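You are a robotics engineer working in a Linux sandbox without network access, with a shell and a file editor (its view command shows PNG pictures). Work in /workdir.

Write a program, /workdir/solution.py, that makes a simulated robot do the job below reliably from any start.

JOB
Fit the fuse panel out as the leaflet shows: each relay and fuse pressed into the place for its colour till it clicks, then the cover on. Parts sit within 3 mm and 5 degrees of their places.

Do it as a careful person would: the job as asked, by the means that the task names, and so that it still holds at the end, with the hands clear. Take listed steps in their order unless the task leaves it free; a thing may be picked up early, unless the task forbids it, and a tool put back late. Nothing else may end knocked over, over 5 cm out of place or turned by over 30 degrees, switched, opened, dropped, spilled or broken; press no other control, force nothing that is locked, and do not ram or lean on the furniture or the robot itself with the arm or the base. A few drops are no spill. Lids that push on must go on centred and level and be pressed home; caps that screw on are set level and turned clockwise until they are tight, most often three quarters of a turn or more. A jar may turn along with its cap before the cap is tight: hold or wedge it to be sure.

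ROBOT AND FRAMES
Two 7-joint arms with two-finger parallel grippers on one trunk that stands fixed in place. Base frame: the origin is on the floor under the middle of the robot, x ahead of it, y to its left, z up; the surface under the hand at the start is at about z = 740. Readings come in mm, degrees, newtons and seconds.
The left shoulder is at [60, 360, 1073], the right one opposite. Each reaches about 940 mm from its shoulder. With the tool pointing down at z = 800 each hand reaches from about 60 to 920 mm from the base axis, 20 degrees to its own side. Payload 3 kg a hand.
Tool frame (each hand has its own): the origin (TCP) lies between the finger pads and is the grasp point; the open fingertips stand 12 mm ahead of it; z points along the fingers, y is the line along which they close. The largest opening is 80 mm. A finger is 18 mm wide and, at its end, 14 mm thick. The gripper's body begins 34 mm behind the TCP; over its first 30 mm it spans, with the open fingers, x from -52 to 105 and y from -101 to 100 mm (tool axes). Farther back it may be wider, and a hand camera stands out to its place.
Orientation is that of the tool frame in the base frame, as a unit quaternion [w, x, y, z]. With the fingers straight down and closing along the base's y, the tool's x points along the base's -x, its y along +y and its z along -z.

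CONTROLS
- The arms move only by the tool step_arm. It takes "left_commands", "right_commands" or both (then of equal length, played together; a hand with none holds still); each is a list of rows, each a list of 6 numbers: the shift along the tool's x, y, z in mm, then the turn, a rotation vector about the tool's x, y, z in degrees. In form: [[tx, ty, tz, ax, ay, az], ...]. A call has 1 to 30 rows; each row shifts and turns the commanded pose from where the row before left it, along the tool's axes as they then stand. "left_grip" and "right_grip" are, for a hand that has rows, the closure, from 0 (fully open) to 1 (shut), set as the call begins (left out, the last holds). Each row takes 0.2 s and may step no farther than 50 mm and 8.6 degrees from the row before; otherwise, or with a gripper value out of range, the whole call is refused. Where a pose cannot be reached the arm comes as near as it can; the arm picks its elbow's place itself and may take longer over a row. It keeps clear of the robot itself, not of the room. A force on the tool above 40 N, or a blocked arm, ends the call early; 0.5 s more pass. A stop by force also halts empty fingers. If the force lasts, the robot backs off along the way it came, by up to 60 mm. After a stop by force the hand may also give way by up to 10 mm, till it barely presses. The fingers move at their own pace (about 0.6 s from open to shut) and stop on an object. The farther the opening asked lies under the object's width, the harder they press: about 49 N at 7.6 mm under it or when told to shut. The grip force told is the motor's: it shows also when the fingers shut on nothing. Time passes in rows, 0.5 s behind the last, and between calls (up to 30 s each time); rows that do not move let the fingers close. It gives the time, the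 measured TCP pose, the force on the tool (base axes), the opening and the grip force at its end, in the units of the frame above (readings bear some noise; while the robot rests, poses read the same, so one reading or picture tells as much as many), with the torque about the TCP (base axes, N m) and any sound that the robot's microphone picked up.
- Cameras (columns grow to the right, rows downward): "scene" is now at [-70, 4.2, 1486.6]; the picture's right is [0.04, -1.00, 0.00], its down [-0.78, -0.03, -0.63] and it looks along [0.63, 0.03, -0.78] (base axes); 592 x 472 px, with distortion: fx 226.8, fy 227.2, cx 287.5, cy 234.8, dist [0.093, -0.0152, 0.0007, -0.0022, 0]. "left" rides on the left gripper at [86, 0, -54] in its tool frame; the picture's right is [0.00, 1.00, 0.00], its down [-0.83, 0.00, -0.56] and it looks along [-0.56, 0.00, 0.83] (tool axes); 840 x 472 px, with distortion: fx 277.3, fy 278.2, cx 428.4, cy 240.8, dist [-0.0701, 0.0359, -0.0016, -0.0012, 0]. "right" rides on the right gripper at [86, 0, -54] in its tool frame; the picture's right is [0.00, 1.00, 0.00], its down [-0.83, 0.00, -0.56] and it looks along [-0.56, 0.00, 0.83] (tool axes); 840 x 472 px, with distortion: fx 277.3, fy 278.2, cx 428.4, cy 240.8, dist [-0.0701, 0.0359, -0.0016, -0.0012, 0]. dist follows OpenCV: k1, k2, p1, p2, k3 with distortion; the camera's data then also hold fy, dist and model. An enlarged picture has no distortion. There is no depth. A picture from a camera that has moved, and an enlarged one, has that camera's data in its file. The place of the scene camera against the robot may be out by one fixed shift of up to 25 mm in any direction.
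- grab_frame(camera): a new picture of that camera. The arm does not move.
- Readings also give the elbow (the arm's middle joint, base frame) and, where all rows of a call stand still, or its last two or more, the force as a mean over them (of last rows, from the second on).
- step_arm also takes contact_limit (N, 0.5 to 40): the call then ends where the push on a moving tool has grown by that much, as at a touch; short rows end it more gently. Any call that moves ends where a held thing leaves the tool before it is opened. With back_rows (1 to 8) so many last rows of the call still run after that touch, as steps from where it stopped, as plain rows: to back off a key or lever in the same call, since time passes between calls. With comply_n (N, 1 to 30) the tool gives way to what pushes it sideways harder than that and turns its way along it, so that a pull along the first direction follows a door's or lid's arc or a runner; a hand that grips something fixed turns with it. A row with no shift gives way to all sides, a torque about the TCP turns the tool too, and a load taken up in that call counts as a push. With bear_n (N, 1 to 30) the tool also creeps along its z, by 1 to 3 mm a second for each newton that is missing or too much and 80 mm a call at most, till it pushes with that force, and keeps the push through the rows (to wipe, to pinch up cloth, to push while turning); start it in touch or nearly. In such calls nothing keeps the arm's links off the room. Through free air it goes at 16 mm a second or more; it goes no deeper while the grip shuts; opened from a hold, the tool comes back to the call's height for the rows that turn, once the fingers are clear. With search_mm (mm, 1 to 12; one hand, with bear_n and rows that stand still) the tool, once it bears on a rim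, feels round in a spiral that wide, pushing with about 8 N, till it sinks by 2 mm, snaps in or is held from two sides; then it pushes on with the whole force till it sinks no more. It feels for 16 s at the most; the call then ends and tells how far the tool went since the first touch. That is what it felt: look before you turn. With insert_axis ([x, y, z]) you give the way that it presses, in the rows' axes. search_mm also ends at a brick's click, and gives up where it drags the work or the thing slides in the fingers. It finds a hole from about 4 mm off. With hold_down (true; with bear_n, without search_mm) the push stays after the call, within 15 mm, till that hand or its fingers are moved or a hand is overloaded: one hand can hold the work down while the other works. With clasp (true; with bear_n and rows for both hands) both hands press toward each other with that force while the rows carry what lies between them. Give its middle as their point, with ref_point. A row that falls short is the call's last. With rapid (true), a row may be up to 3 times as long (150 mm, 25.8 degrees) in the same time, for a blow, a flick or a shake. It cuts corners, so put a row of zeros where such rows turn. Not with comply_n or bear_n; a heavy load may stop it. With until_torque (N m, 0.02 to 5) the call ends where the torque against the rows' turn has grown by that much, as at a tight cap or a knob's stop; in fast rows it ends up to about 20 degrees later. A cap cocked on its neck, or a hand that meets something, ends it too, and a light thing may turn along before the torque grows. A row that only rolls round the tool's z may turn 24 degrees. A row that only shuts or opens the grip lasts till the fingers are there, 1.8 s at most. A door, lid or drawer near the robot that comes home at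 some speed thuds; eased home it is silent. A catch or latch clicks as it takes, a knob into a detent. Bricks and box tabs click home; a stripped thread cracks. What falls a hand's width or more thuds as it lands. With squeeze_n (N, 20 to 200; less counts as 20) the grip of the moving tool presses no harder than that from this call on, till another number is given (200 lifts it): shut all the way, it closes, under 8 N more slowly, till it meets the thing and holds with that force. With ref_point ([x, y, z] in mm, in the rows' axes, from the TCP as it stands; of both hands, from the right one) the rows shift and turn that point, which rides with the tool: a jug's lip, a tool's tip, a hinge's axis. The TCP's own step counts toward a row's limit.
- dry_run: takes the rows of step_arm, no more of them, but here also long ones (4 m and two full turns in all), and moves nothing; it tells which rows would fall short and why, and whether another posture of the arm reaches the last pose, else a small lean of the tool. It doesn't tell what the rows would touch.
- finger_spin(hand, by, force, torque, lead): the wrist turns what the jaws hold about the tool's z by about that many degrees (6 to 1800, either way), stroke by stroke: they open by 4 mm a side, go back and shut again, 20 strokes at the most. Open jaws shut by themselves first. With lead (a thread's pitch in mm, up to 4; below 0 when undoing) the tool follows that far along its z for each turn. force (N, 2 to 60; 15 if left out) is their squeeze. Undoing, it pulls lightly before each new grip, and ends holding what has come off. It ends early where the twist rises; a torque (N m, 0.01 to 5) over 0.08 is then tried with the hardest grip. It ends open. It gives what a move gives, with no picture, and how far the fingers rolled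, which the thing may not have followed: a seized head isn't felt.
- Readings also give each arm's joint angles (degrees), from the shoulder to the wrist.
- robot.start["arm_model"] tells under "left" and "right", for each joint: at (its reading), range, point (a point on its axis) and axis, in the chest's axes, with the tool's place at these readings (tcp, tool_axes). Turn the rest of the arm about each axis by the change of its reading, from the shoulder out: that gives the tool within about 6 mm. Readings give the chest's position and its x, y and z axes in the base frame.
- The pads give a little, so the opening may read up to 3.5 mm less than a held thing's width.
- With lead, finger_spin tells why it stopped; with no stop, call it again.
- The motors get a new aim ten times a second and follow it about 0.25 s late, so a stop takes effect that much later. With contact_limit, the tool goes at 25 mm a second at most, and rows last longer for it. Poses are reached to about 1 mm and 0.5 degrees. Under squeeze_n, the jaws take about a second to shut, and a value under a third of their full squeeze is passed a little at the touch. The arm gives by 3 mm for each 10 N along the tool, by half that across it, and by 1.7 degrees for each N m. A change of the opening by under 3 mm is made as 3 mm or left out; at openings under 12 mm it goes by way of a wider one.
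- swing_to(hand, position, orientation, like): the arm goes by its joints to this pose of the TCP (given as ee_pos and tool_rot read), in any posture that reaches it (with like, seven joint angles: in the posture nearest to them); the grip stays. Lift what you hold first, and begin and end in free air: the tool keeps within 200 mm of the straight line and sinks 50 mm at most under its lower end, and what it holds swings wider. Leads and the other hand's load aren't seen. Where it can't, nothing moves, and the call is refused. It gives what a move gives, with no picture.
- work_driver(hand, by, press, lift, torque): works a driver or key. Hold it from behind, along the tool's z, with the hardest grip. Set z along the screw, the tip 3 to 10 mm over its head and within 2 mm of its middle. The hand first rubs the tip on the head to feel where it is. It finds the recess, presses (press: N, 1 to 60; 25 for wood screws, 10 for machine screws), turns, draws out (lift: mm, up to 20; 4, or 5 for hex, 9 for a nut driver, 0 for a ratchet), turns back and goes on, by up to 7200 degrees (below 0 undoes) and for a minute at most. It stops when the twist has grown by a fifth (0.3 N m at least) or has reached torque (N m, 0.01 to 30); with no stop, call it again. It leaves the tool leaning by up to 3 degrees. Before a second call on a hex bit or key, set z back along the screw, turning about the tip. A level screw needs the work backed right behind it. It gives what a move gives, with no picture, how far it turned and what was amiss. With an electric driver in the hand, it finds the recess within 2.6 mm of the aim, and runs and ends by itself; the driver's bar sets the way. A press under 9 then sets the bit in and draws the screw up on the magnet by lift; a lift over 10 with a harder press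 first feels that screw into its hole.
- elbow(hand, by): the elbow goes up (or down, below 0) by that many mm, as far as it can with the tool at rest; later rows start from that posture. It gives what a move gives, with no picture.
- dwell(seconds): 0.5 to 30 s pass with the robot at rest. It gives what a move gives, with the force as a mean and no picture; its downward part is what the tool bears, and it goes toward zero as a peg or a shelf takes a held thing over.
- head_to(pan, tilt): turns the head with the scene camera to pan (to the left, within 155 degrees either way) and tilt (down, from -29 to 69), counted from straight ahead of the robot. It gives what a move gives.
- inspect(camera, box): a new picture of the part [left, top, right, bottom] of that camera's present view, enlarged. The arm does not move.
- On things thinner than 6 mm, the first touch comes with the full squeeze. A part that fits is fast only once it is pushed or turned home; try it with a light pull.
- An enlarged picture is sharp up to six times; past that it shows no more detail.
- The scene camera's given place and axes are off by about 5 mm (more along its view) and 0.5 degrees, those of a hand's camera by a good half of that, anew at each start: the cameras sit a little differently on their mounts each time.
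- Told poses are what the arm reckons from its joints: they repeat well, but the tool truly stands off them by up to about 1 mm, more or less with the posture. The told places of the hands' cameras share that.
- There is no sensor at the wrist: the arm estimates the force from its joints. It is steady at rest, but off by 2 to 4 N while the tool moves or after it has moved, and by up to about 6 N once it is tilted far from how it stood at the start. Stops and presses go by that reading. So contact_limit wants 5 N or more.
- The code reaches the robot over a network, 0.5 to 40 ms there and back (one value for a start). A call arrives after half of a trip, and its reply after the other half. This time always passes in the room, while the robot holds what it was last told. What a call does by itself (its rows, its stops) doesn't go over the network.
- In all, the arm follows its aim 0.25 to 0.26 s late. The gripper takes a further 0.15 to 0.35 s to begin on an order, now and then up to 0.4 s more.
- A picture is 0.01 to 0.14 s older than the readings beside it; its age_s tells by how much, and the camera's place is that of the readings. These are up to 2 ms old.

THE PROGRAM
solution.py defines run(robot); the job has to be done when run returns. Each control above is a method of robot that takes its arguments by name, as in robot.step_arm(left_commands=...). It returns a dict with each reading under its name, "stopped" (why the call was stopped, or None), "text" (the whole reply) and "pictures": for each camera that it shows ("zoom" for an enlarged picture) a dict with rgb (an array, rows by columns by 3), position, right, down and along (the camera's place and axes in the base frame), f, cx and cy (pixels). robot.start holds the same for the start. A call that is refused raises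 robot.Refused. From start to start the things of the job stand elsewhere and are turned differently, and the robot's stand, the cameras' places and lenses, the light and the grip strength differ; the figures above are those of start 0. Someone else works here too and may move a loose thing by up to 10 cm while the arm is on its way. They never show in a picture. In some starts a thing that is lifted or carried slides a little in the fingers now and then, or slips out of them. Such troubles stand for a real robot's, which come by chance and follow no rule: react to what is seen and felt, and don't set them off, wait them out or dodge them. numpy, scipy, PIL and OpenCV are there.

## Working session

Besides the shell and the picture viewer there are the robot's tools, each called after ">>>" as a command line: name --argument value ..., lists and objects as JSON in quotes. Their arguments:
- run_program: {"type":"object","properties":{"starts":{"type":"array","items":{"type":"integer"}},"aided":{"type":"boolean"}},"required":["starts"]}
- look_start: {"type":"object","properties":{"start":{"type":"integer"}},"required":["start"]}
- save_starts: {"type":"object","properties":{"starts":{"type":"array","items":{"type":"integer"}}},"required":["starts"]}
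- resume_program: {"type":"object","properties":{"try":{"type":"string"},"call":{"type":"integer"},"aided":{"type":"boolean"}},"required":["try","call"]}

Start 0 reads:
clock: 0.0
left_ee_pos: [579.6, 148.9, 1089.9]
left_tool_rot: [0.0, 0.001, 1.0, 0.0]
left_wrist_force: [0.0, 0.0, 0.0]
left_ft_torque: [0.0, 0.0, 0.0]
left_finger_gap: 79.9
left_grip_force: 0.0
left_joint angles: [18.1, 1.5, 4.1, 113.9, -0.1, 64.6, 22.1]
left_elbow: [144.1, 325.8, 1387.0]
right_ee_pos: [520.6, -344.9, 1014.6]
right_tool_rot: [0.001, 0.0, 1.0, 0.001]
right_wrist_force: [0.0, 0.0, 0.0]
right_ft_torque: [0.0, 0.0, 0.0]
right_finger_gap: 79.9
right_grip_force: 0.0
right_joint angles: [1.7, -10.7, 0.1, 139.6, 0.1, 51.0, 1.8]
right_elbow: [82.0, -358.8, 1398.8]
chest position: [0.0, -0.2, 1073.1]
chest axes: [[1.0, -0.0002, 0.0], [0.0002, 1.0, 0.0], [0.0, 0.0, 1.0]]
head pan, tilt: [2.5, 51.0]
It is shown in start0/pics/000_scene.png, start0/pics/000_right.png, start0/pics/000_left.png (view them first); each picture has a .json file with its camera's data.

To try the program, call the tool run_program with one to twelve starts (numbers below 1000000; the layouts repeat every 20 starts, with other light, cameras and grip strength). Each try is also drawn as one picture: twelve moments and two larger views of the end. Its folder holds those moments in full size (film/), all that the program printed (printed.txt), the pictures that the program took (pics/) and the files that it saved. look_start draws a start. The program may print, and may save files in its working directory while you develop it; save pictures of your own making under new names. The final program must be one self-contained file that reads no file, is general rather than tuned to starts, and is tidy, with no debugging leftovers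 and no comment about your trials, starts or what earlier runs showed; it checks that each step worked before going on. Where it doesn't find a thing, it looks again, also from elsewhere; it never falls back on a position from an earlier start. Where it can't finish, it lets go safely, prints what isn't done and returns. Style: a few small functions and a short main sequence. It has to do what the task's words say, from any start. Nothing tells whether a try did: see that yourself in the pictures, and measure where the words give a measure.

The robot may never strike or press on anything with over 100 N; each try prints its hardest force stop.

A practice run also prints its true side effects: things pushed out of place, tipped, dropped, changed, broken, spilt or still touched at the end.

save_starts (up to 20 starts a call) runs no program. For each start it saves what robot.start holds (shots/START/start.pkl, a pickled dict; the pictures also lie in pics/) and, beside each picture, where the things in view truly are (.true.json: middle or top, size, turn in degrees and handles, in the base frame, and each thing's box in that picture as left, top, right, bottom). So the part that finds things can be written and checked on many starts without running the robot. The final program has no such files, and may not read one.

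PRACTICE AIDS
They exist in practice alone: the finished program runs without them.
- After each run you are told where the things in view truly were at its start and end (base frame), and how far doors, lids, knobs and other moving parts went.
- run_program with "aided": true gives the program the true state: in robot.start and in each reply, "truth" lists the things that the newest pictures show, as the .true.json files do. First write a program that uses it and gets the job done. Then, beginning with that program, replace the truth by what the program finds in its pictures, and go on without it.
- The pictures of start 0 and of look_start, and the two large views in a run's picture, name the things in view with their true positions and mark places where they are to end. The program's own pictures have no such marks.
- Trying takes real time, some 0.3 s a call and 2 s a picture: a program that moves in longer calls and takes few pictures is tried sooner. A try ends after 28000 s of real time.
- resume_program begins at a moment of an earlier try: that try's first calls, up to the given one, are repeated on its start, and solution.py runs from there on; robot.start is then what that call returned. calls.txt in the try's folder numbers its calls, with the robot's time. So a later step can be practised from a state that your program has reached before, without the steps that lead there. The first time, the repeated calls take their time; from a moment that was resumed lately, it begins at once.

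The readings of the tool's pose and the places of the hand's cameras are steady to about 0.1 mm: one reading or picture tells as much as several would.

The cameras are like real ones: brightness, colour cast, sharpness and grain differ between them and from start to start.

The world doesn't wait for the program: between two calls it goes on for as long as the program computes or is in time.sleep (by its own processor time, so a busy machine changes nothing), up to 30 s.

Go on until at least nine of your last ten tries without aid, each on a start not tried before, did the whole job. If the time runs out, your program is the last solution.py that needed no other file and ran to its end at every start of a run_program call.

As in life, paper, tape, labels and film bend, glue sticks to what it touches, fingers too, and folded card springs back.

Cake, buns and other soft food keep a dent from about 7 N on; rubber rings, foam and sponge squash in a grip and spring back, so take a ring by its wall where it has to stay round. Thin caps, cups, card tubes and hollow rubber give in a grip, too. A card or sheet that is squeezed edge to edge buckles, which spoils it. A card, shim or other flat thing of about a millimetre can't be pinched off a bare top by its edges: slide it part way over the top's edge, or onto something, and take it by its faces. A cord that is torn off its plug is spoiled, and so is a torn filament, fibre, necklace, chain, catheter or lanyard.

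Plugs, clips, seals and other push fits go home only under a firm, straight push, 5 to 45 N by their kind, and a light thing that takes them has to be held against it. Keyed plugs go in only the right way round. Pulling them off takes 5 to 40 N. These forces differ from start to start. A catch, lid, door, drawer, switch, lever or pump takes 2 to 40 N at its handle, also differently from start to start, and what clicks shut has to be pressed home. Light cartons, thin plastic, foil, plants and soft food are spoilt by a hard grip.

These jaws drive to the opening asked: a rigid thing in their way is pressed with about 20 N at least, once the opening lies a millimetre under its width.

```bash
cd /workdir; ls -laR . | head -50; cat start0/pics/*.json; nproc; free -g; python3 -c "import cv2, numpy, scipy; print(cv2.__version__, numpy.__version__, scipy.__version__)"
```

```text
.:
total 16
drwxr-xr-x  4 agent agent 4096 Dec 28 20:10 .
drwxr-xr-x 22 root  root  4096 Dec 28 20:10 ..
drwxr-xr-x  2 agent agent 4096 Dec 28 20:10 pics
drwxr-xr-x  3 agent agent 4096 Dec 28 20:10 start0

./pics:
total 8
drwxr-xr-x 2 agent agent 4096 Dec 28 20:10 .
drwxr-xr-x 4 agent agent 4096 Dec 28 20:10 ..

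./start0:
total 12
drwxr-xr-x 3 agent agent 4096 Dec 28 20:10 .
drwxr-xr-x 4 agent agent 4096 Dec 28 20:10 ..
drwxr-xr-x 2 agent agent 4096 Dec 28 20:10 pics

./start0/pics:
total 1572
drwxr-xr-x 2 agent agent   4096 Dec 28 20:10 .
drwxr-xr-x 3 agent agent   4096 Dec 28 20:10 ..
-rw-r--r-- 1 agent agent    274 Jan  1  1970 000_left.json
-rw-r--r-- 1 agent agent 589884 Jan  1  1970 000_left.png
-rw-r--r-- 1 agent agent    272 Jan  1  1970 000_right.json
-rw-r--r-- 1 agent agent 541665 Jan  1  1970 000_right.png
-rw-r--r-- 1 agent agent    272 Jan  1  1970 000_scene.json
-rw-r--r-- 1 agent agent 448051 Jan  1  1970 000_scene.png
{"position": [494.1, 148.6, 1144.4], "right": [0.0001, 1.0, -0.0003], "down": [0.8267, 0.0002, 0.5626], "along": [0.5626, -0.0004, -0.8267], "f": 277.3, "cx": 428.4, "cy": 240.8, "fy": 278.2, "dist": [-0.0701, 0.0359, -0.0016, -0.0012, 0], "model": "radial", "age_s": 0.032}{"position": [434.6, -345.1, 1068.6], "right": [-0.0006, 1.0, 0.0007], "down": [0.8264, -0.0, 0.5632], "along": [0.5632, 0.0009, -0.8264], "f": 277.3, "cx": 428.4, "cy": 240.8, "fy": 278.2, "dist": [-0.0701, 0.0359, -0.0016, -0.0012, 0], "model": "radial", "age_s": 0.033}{"position": [-70.0, 4.2, 1486.6], "right": [0.0434, -0.9991, 0.0], "down": [-0.7764, -0.0337, -0.6294], "along": [0.6288, 0.0273, -0.7771], "f": 226.8, "cx": 287.5, "cy": 234.8, "fy": 227.2, "dist": [0.093, -0.0152, 0.0007, -0.0022, 0], "model": "radial", "age_s": 0.029}2
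               total        used        free      shared  buff/cache   available
Mem:               3           0           3           0           0           3
Swap:              0           0           0
4.12.0 2.3.5 1.16.1
```

View /workdir/start0/pics/000_scene.png

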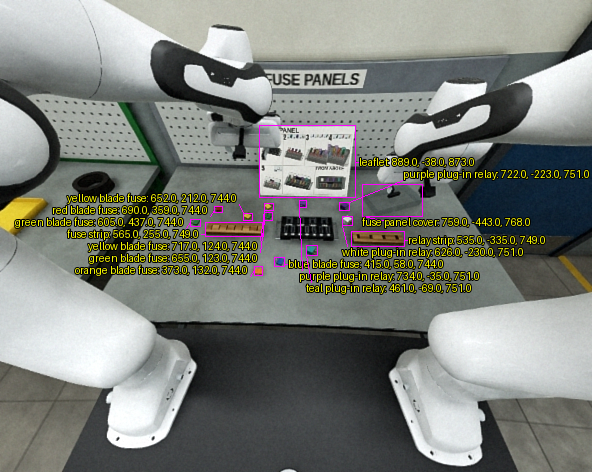

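View /workdir/start0/pics/000_right.png

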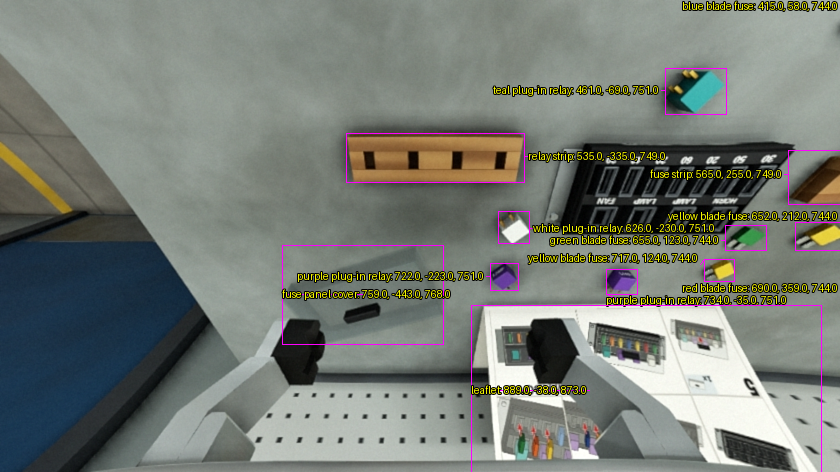

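View /workdir/start0/pics/000_left.png

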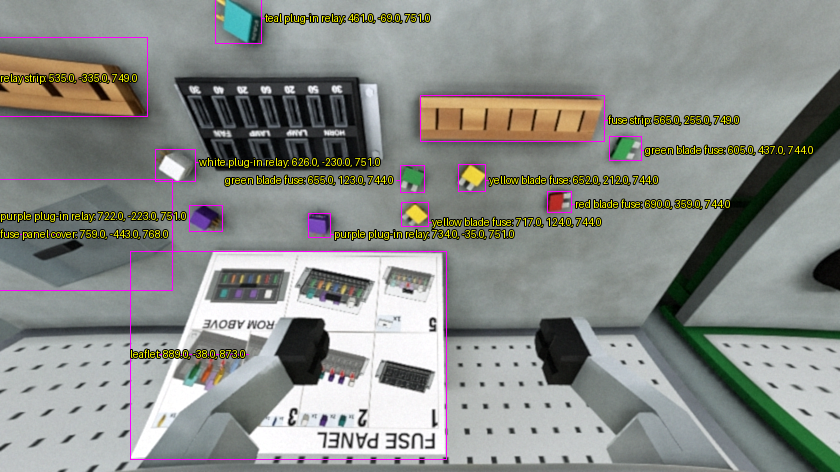

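>>> save_starts --starts '[0,1,2,3,4,5,6,7,8,9,10,11,12,13,14,15,16,17,18,19]'

```text
shots/0: start.pkl, pics/000_scene.true.json, pics/000_right.true.json, pics/000_left.true.json
shots/1: start.pkl, pics/000_scene.true.json, pics/000_right.true.json, pics/000_left.true.json
shots/2: start.pkl, pics/000_scene.true.json, pics/000_right.true.json, pics/000_left.true.json
shots/3: start.pkl, pics/000_scene.true.json, pics/000_right.true.json, pics/000_left.true.json
shots/4: start.pkl, pics/000_scene.true.json, pics/000_right.true.json, pics/000_left.true.json
shots/5: start.pkl, pics/000_scene.true.json, pics/000_right.true.json, pics/000_left.true.json
shots/6: start.pkl, pics/000_scene.true.json, pics/000_right.true.json, pics/000_left.true.json
shots/7: start.pkl, pics/000_scene.true.json, pics/000_right.true.json, pics/000_left.true.json
shots/8: start.pkl, pics/000_scene.true.json, pics/000_right.true.json, pics/000_left.true.json
shots/9: start.pkl, pics/000_scene.true.json, pics/000_right.true.json, pics/000_left.true.json
shots/10: start.pkl, pics/000_scene.true.json, pics/000_right.true.json, pics/000_left.true.json
shots/11: start.pkl, pics/000_scene.true.json, pics/000_right.true.json, pics/000_left.true.json
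shots/12: start.pkl, pics/000_scene.true.json, pics/000_right.true.json, pics/000_left.true.json
shots/13: start.pkl, pics/000_scene.true.json, pics/000_right.true.json, pics/000_left.true.json
shots/14: start.pkl, pics/000_scene.true.json, pics/000_right.true.json, pics/000_left.true.json
shots/15: start.pkl, pics/000_scene.true.json, pics/000_right.true.json, pics/000_left.true.json
shots/16: start.pkl, pics/000_scene.true.json, pics/000_right.true.json, pics/000_left.true.json
shots/17: start.pkl, pics/000_scene.true.json, pics/000_right.true.json, pics/000_left.true.json
shots/18: start.pkl, pics/000_scene.true.json, pics/000_right.true.json, pics/000_left.true.json
shots/19: start.pkl, pics/000_scene.true.json, pics/000_right.true.json, pics/000_left.true.json
```

```bash
cd /workdir; ls -R shots/0; cat shots/0/pics/000_scene.true.json; python3 -c "
import pickle
s=pickle.load(open('shots/0/start.pkl','rb'))
for k,v in s.items():
    if k=='pictures':
        for c,p in v.items(): print(c,{a:(b if a!='rgb' else b.shape) for a,b in p.items()})
    else: print(k,repr(v))
"
```

```text
shots/0:
pics
start.pkl

shots/0/pics:
000_left.json
000_left.png
000_left.true.json
000_right.json
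000_right.png
000_right.true.json
000_scene.json
000_scene.png
000_scene.true.json
{"time_s": 0.0, "things": [{"name": "fuse panel cover", "centre": [759.0, -443.0, 768.0], "size": [221.0, 117.0, 57.0], "yaw": 110.0, "tilt": 0, "foot_top_z": [740.0, 797.0], "box": [362, 184, 422, 216]}, {"name": "green blade fuse", "centre": [605.0, 437.0, 744.0], "size": [9.0, 29.0, 34.0], "yaw": 82.0, "tilt": 90, "foot_top_z": [740.0, 749.0], "box": [190, 219, 200, 226]}, {"name": "red blade fuse", "centre": [690.0, 359.0, 744.0], "size": [9.0, 29.0, 34.0], "yaw": 98.0, "tilt": 90, "foot_top_z": [740.0, 749.0], "box": [214, 206, 222, 212]}, {"name": "yellow blade fuse", "centre": [717.0, 124.0, 744.0], "size": [9.0, 29.0, 34.0], "yaw": -47.0, "tilt": 90, "foot_top_z": [740.0, 749.0], "box": [264, 203, 273, 210]}, {"name": "blue blade fuse", "centre": [415.0, 58.0, 744.0], "size": [9.0, 29.0, 34.0], "yaw": 68.0, "tilt": 90, "foot_top_z": [740.0, 749.0], "box": [274, 257, 284, 266]}, {"name": "yellow blade fuse", "centre": [652.0, 212.0, 744.0], "size": [9.0, 29.0, 34.0], "yaw": -32.0, "tilt": 90, "foot_top_z": [740.0, 749.0], "box": [243, 213, 252, 220]}, {"name": "orange blade fuse", "centre": [373.0, 132.0, 744.0], "size": [9.0, 29.0, 34.0], "yaw": 0.0, "tilt": 90, "foot_top_z": [740.0, 749.0], "box": [254, 266, 262, 275]}, {"name": "green blade fuse", "centre": [655.0, 123.0, 744.0], "size": [9.0, 29.0, 34.0], "yaw": -20.0, "tilt": 90, "foot_top_z": [740.0, 749.0], "box": [264, 212, 272, 220]}, {"name": "white plug-in relay", "centre": [626.0, -230.0, 751.0], "size": [22.0, 28.0, 36.0], "yaw": -137.0, "tilt": 90, "foot_top_z": [740.0, 762.0], "box": [342, 216, 352, 225]}, {"name": "purple plug-in relay", "centre": [722.0, -223.0, 751.0], "size": [22.0, 28.0, 36.0], "yaw": 46.0, "tilt":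 90, "foot_top_z": [740.0, 762.0], "box": [339, 202, 349, 210]}, {"name": "purple plug-in relay", "centre": [734.0, -35.0, 751.0], "size": [22.0, 28.0, 36.0], "yaw": -8.0, "tilt": 90, "foot_top_z": [740.0, 762.0], "box": [299, 200, 306, 207]}, {"name": "teal plug-in relay", "centre": [461.0, -69.0, 751.0], "size": [22.0, 28.0, 36.0], "yaw": -120.0, "tilt": 90, "foot_top_z": [740.0, 762.0], "box": [306, 245, 317, 255]}, {"name": "relay strip", "centre": [535.0, -335.0, 749.0], "size": [194.0, 52.0, 19.0], "yaw": -90.0, "tilt": 0, "foot_top_z": [740.0, 759.0], "box": [351, 231, 404, 246]}, {"name": "fuse strip", "centre": [565.0, 255.0, 749.0], "size": [236.0, 52.0, 19.0], "yaw": -90.0, "tilt": 0, "foot_top_z": [740.0, 759.0], "box": [205, 222, 263, 236]}, {"name": "leaflet", "centre": [889.0, -38.0, 873.0], "size": [420.0, 193.0, 265.0], "yaw": -90.0, "tilt": 0, "foot_top_z": [740.0, 1005.0], "box": [259, 125, 355, 197]}]}stopped None
text 'clock: 0.0\nleft_ee_pos: [579.6, 148.9, 1089.9]\nleft_tool_rot: [0.0, 0.001, 1.0, 0.0]\nleft_wrist_force: [0.0, 0.0, 0.0]\nleft_ft_torque: [0.0, 0.0, 0.0]\nleft_finger_gap: 79.9\nleft_grip_force: 0.0\nleft_joint angles: [18.1, 1.5, 4.1, 113.9, -0.1, 64.6, 22.1]\nleft_elbow: [144.1, 325.8, 1387.0]\nright_ee_pos: [520.6, -344.9, 1014.6]\nright_tool_rot: [0.001, 0.0, 1.0, 0.001]\nright_wrist_force: [0.0, 0.0, 0.0]\nright_ft_torque: [0.0, 0.0, 0.0]\nright_finger_gap: 79.9\nright_grip_force: 0.0\nright_joint angles: [1.7, -10.7, 0.1, 139.6, 0.1, 51.0, 1.8]\nright_elbow: [82.0, -358.8, 1398.8]\nchest position: [0.0, -0.2, 1073.1]\nchest axes: [[1.0, -0.0002, 0.0], [0.0002, 1.0, 0.0], [0.0, 0.0, 1.0]]\nhead pan, tilt: [2.5, 51.0]'
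clock 0.0
left_ee_pos [579.6, 148.9, 1089.9]
left_tool_rot [0.0, 0.001, 1.0, 0.0]
left_wrist_force [0.0, 0.0, 0.0]
left_ft_torque [0.0, 0.0, 0.0]
left_finger_gap 79.9
left_grip_force 0.0
left_joint angles [18.1, 1.5, 4.1, 113.9, -0.1, 64.6, 22.1]
left_elbow [144.1, 325.8, 1387.0]
right_ee_pos [520.6, -344.9, 1014.6]
right_tool_rot [0.001, 0.0, 1.0, 0.001]
right_wrist_force [0.0, 0.0, 0.0]
right_ft_torque [0.0, 0.0, 0.0]
right_finger_gap 79.9
right_grip_force 0.0
right_joint angles [1.7, -10.7, 0.1, 139.6, 0.1, 51.0, 1.8]
right_elbow [82.0, -358.8, 1398.8]
chest position [0.0, -0.2, 1073.1]
chest axes [[1.0, -0.0002, 0.0], [0.0002, 1.0, 0.0], [0.0, 0.0, 1.0]]
head pan, tilt [2.5, 51.0]
scene {'position': array([ -70. ,    4.2, 1486.6]), 'right': array([ 0.0434, -0.9991,  0.    ]), 'down': array([-0.7764, -0.0337, -0.6294]), 'along': array([ 0.6288,  0.0273, -0.7771]), 'f': 226.8, 'cx': 287.5, 'cy': 234.8, 'fy': 227.2, 'dist': array([ 0.093 , -0.0152,  0.0007, -0.0022,  0.    ]), 'model': 'radial', 'age_s': 0.029, 'rgb': (472, 592, 3)}
right {'position': array([ 434.6, -345.1, 1068.6]), 'right': array([-6.e-04,  1.e+00,  7.e-04]), 'down': array([ 0.8264, -0.    ,  0.5632]), 'along': array([ 0.5632,  0.0009, -0.8264]), 'f': 277.3, 'cx': 428.4, 'cy': 240.8, 'fy': 278.2, 'dist': array([-0.0701,  0.0359, -0.0016, -0.0012,  0.    ]), 'model': 'radial', 'age_s': 0.033, 'rgb': (472, 840, 3)}
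left {'position': array([ 494.1,  148.6, 1144.4]), 'right': array([ 1.e-04,  1.e+00, -3.e-04]), 'down': array([8.267e-01, 2.000e-04, 5.626e-01]), 'along': array([ 5.626e-01, -4.000e-04, -8.267e-01]), 'f': 277.3, 'cx': 428.4, 'cy': 240.8, 'fy': 278.2, 'dist': array([-0.0701,  0.0359, -0.0016, -0.0012,  0.    ]), 'model': 'radial', 'age_s': 0.032, 'rgb': (472, 840, 3)}
arm_model {'left': {'at': [18.07, 1.48, 4.07, 113.88, -0.1, 64.64, 22.13], 'range': [[-164.0, 164.0], [-99.0, 99.0], [-164.0, 164.0], [6.0, 174.0], [-164.0, 164.0], [-33.0, 179.0], [-209.0, 119.0]], 'point': [[60.0, 360.0, 0.0], [60.0, 360.0, 0.0], [67.7, 357.5, 315.9], [144.1, 326.4, 313.8], [498.2, 182.1, 223.9], [498.2, 182.1, 223.9], [579.7, 148.9, 116.9]], 'axis': [[0.0, 0.0, -1.0], [0.3103, 0.9507, 0.0], [-0.0245, 0.008, -0.9997], [0.3769, 0.9262, -0.0018], [-0.8367, 0.3413, 0.4282], [0.3776, 0.926, -0.0002], [0.0, 0.0002, 1.0]], 'slides': [False, False, False, False, False, False, False], 'tcp': [579.7, 148.8, 16.9], 'tool_axes': [[-1.0, 0.0011, 0.0], [0.0011, 1.0, -0.0002], [0.0, -0.0002, -1.0]]}, 'right': {'at': [1.73, -10.69, 0.13, 139.64, 0.09, 51.0, 1.82], 'range': [[-164.0, 164.0], [-99.0, 99.0], [-164.0, 164.0], [6.0, 174.0], [-164.0, 164.0], [-33.0, 179.0], [-209.0, 119.0]], 'point': [[60.0, -360.0, 0.0], [60.0, -360.0, 0.0], [1.4, -361.8, 310.5], [82.4, -359.1, 325.8], [432.7, -347.8, 148.6], [432.7, -347.8, 148.6], [520.8, -345.0, 41.7]], 'axis': [[0.0, 0.0, 1.0], [-0.0302, 0.9995, 0.0], [-0.1855, -0.0056, 0.9826], [-0.0324, 0.9995, -0.0004], [0.7773, 0.025, -0.6286], [-0.0314, 0.9995, 0.0009], [0.0009, 0.0009, -1.0]], 'slides': [False, False, False, False, False, False, False], 'tcp': [520.9, -344.9, -58.3], 'tool_axes': [[-1.0, 0.0003, -0.0009], [0.0003, 1.0, 0.0009], [0.0009, 0.0009, -1.0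]]}}
```

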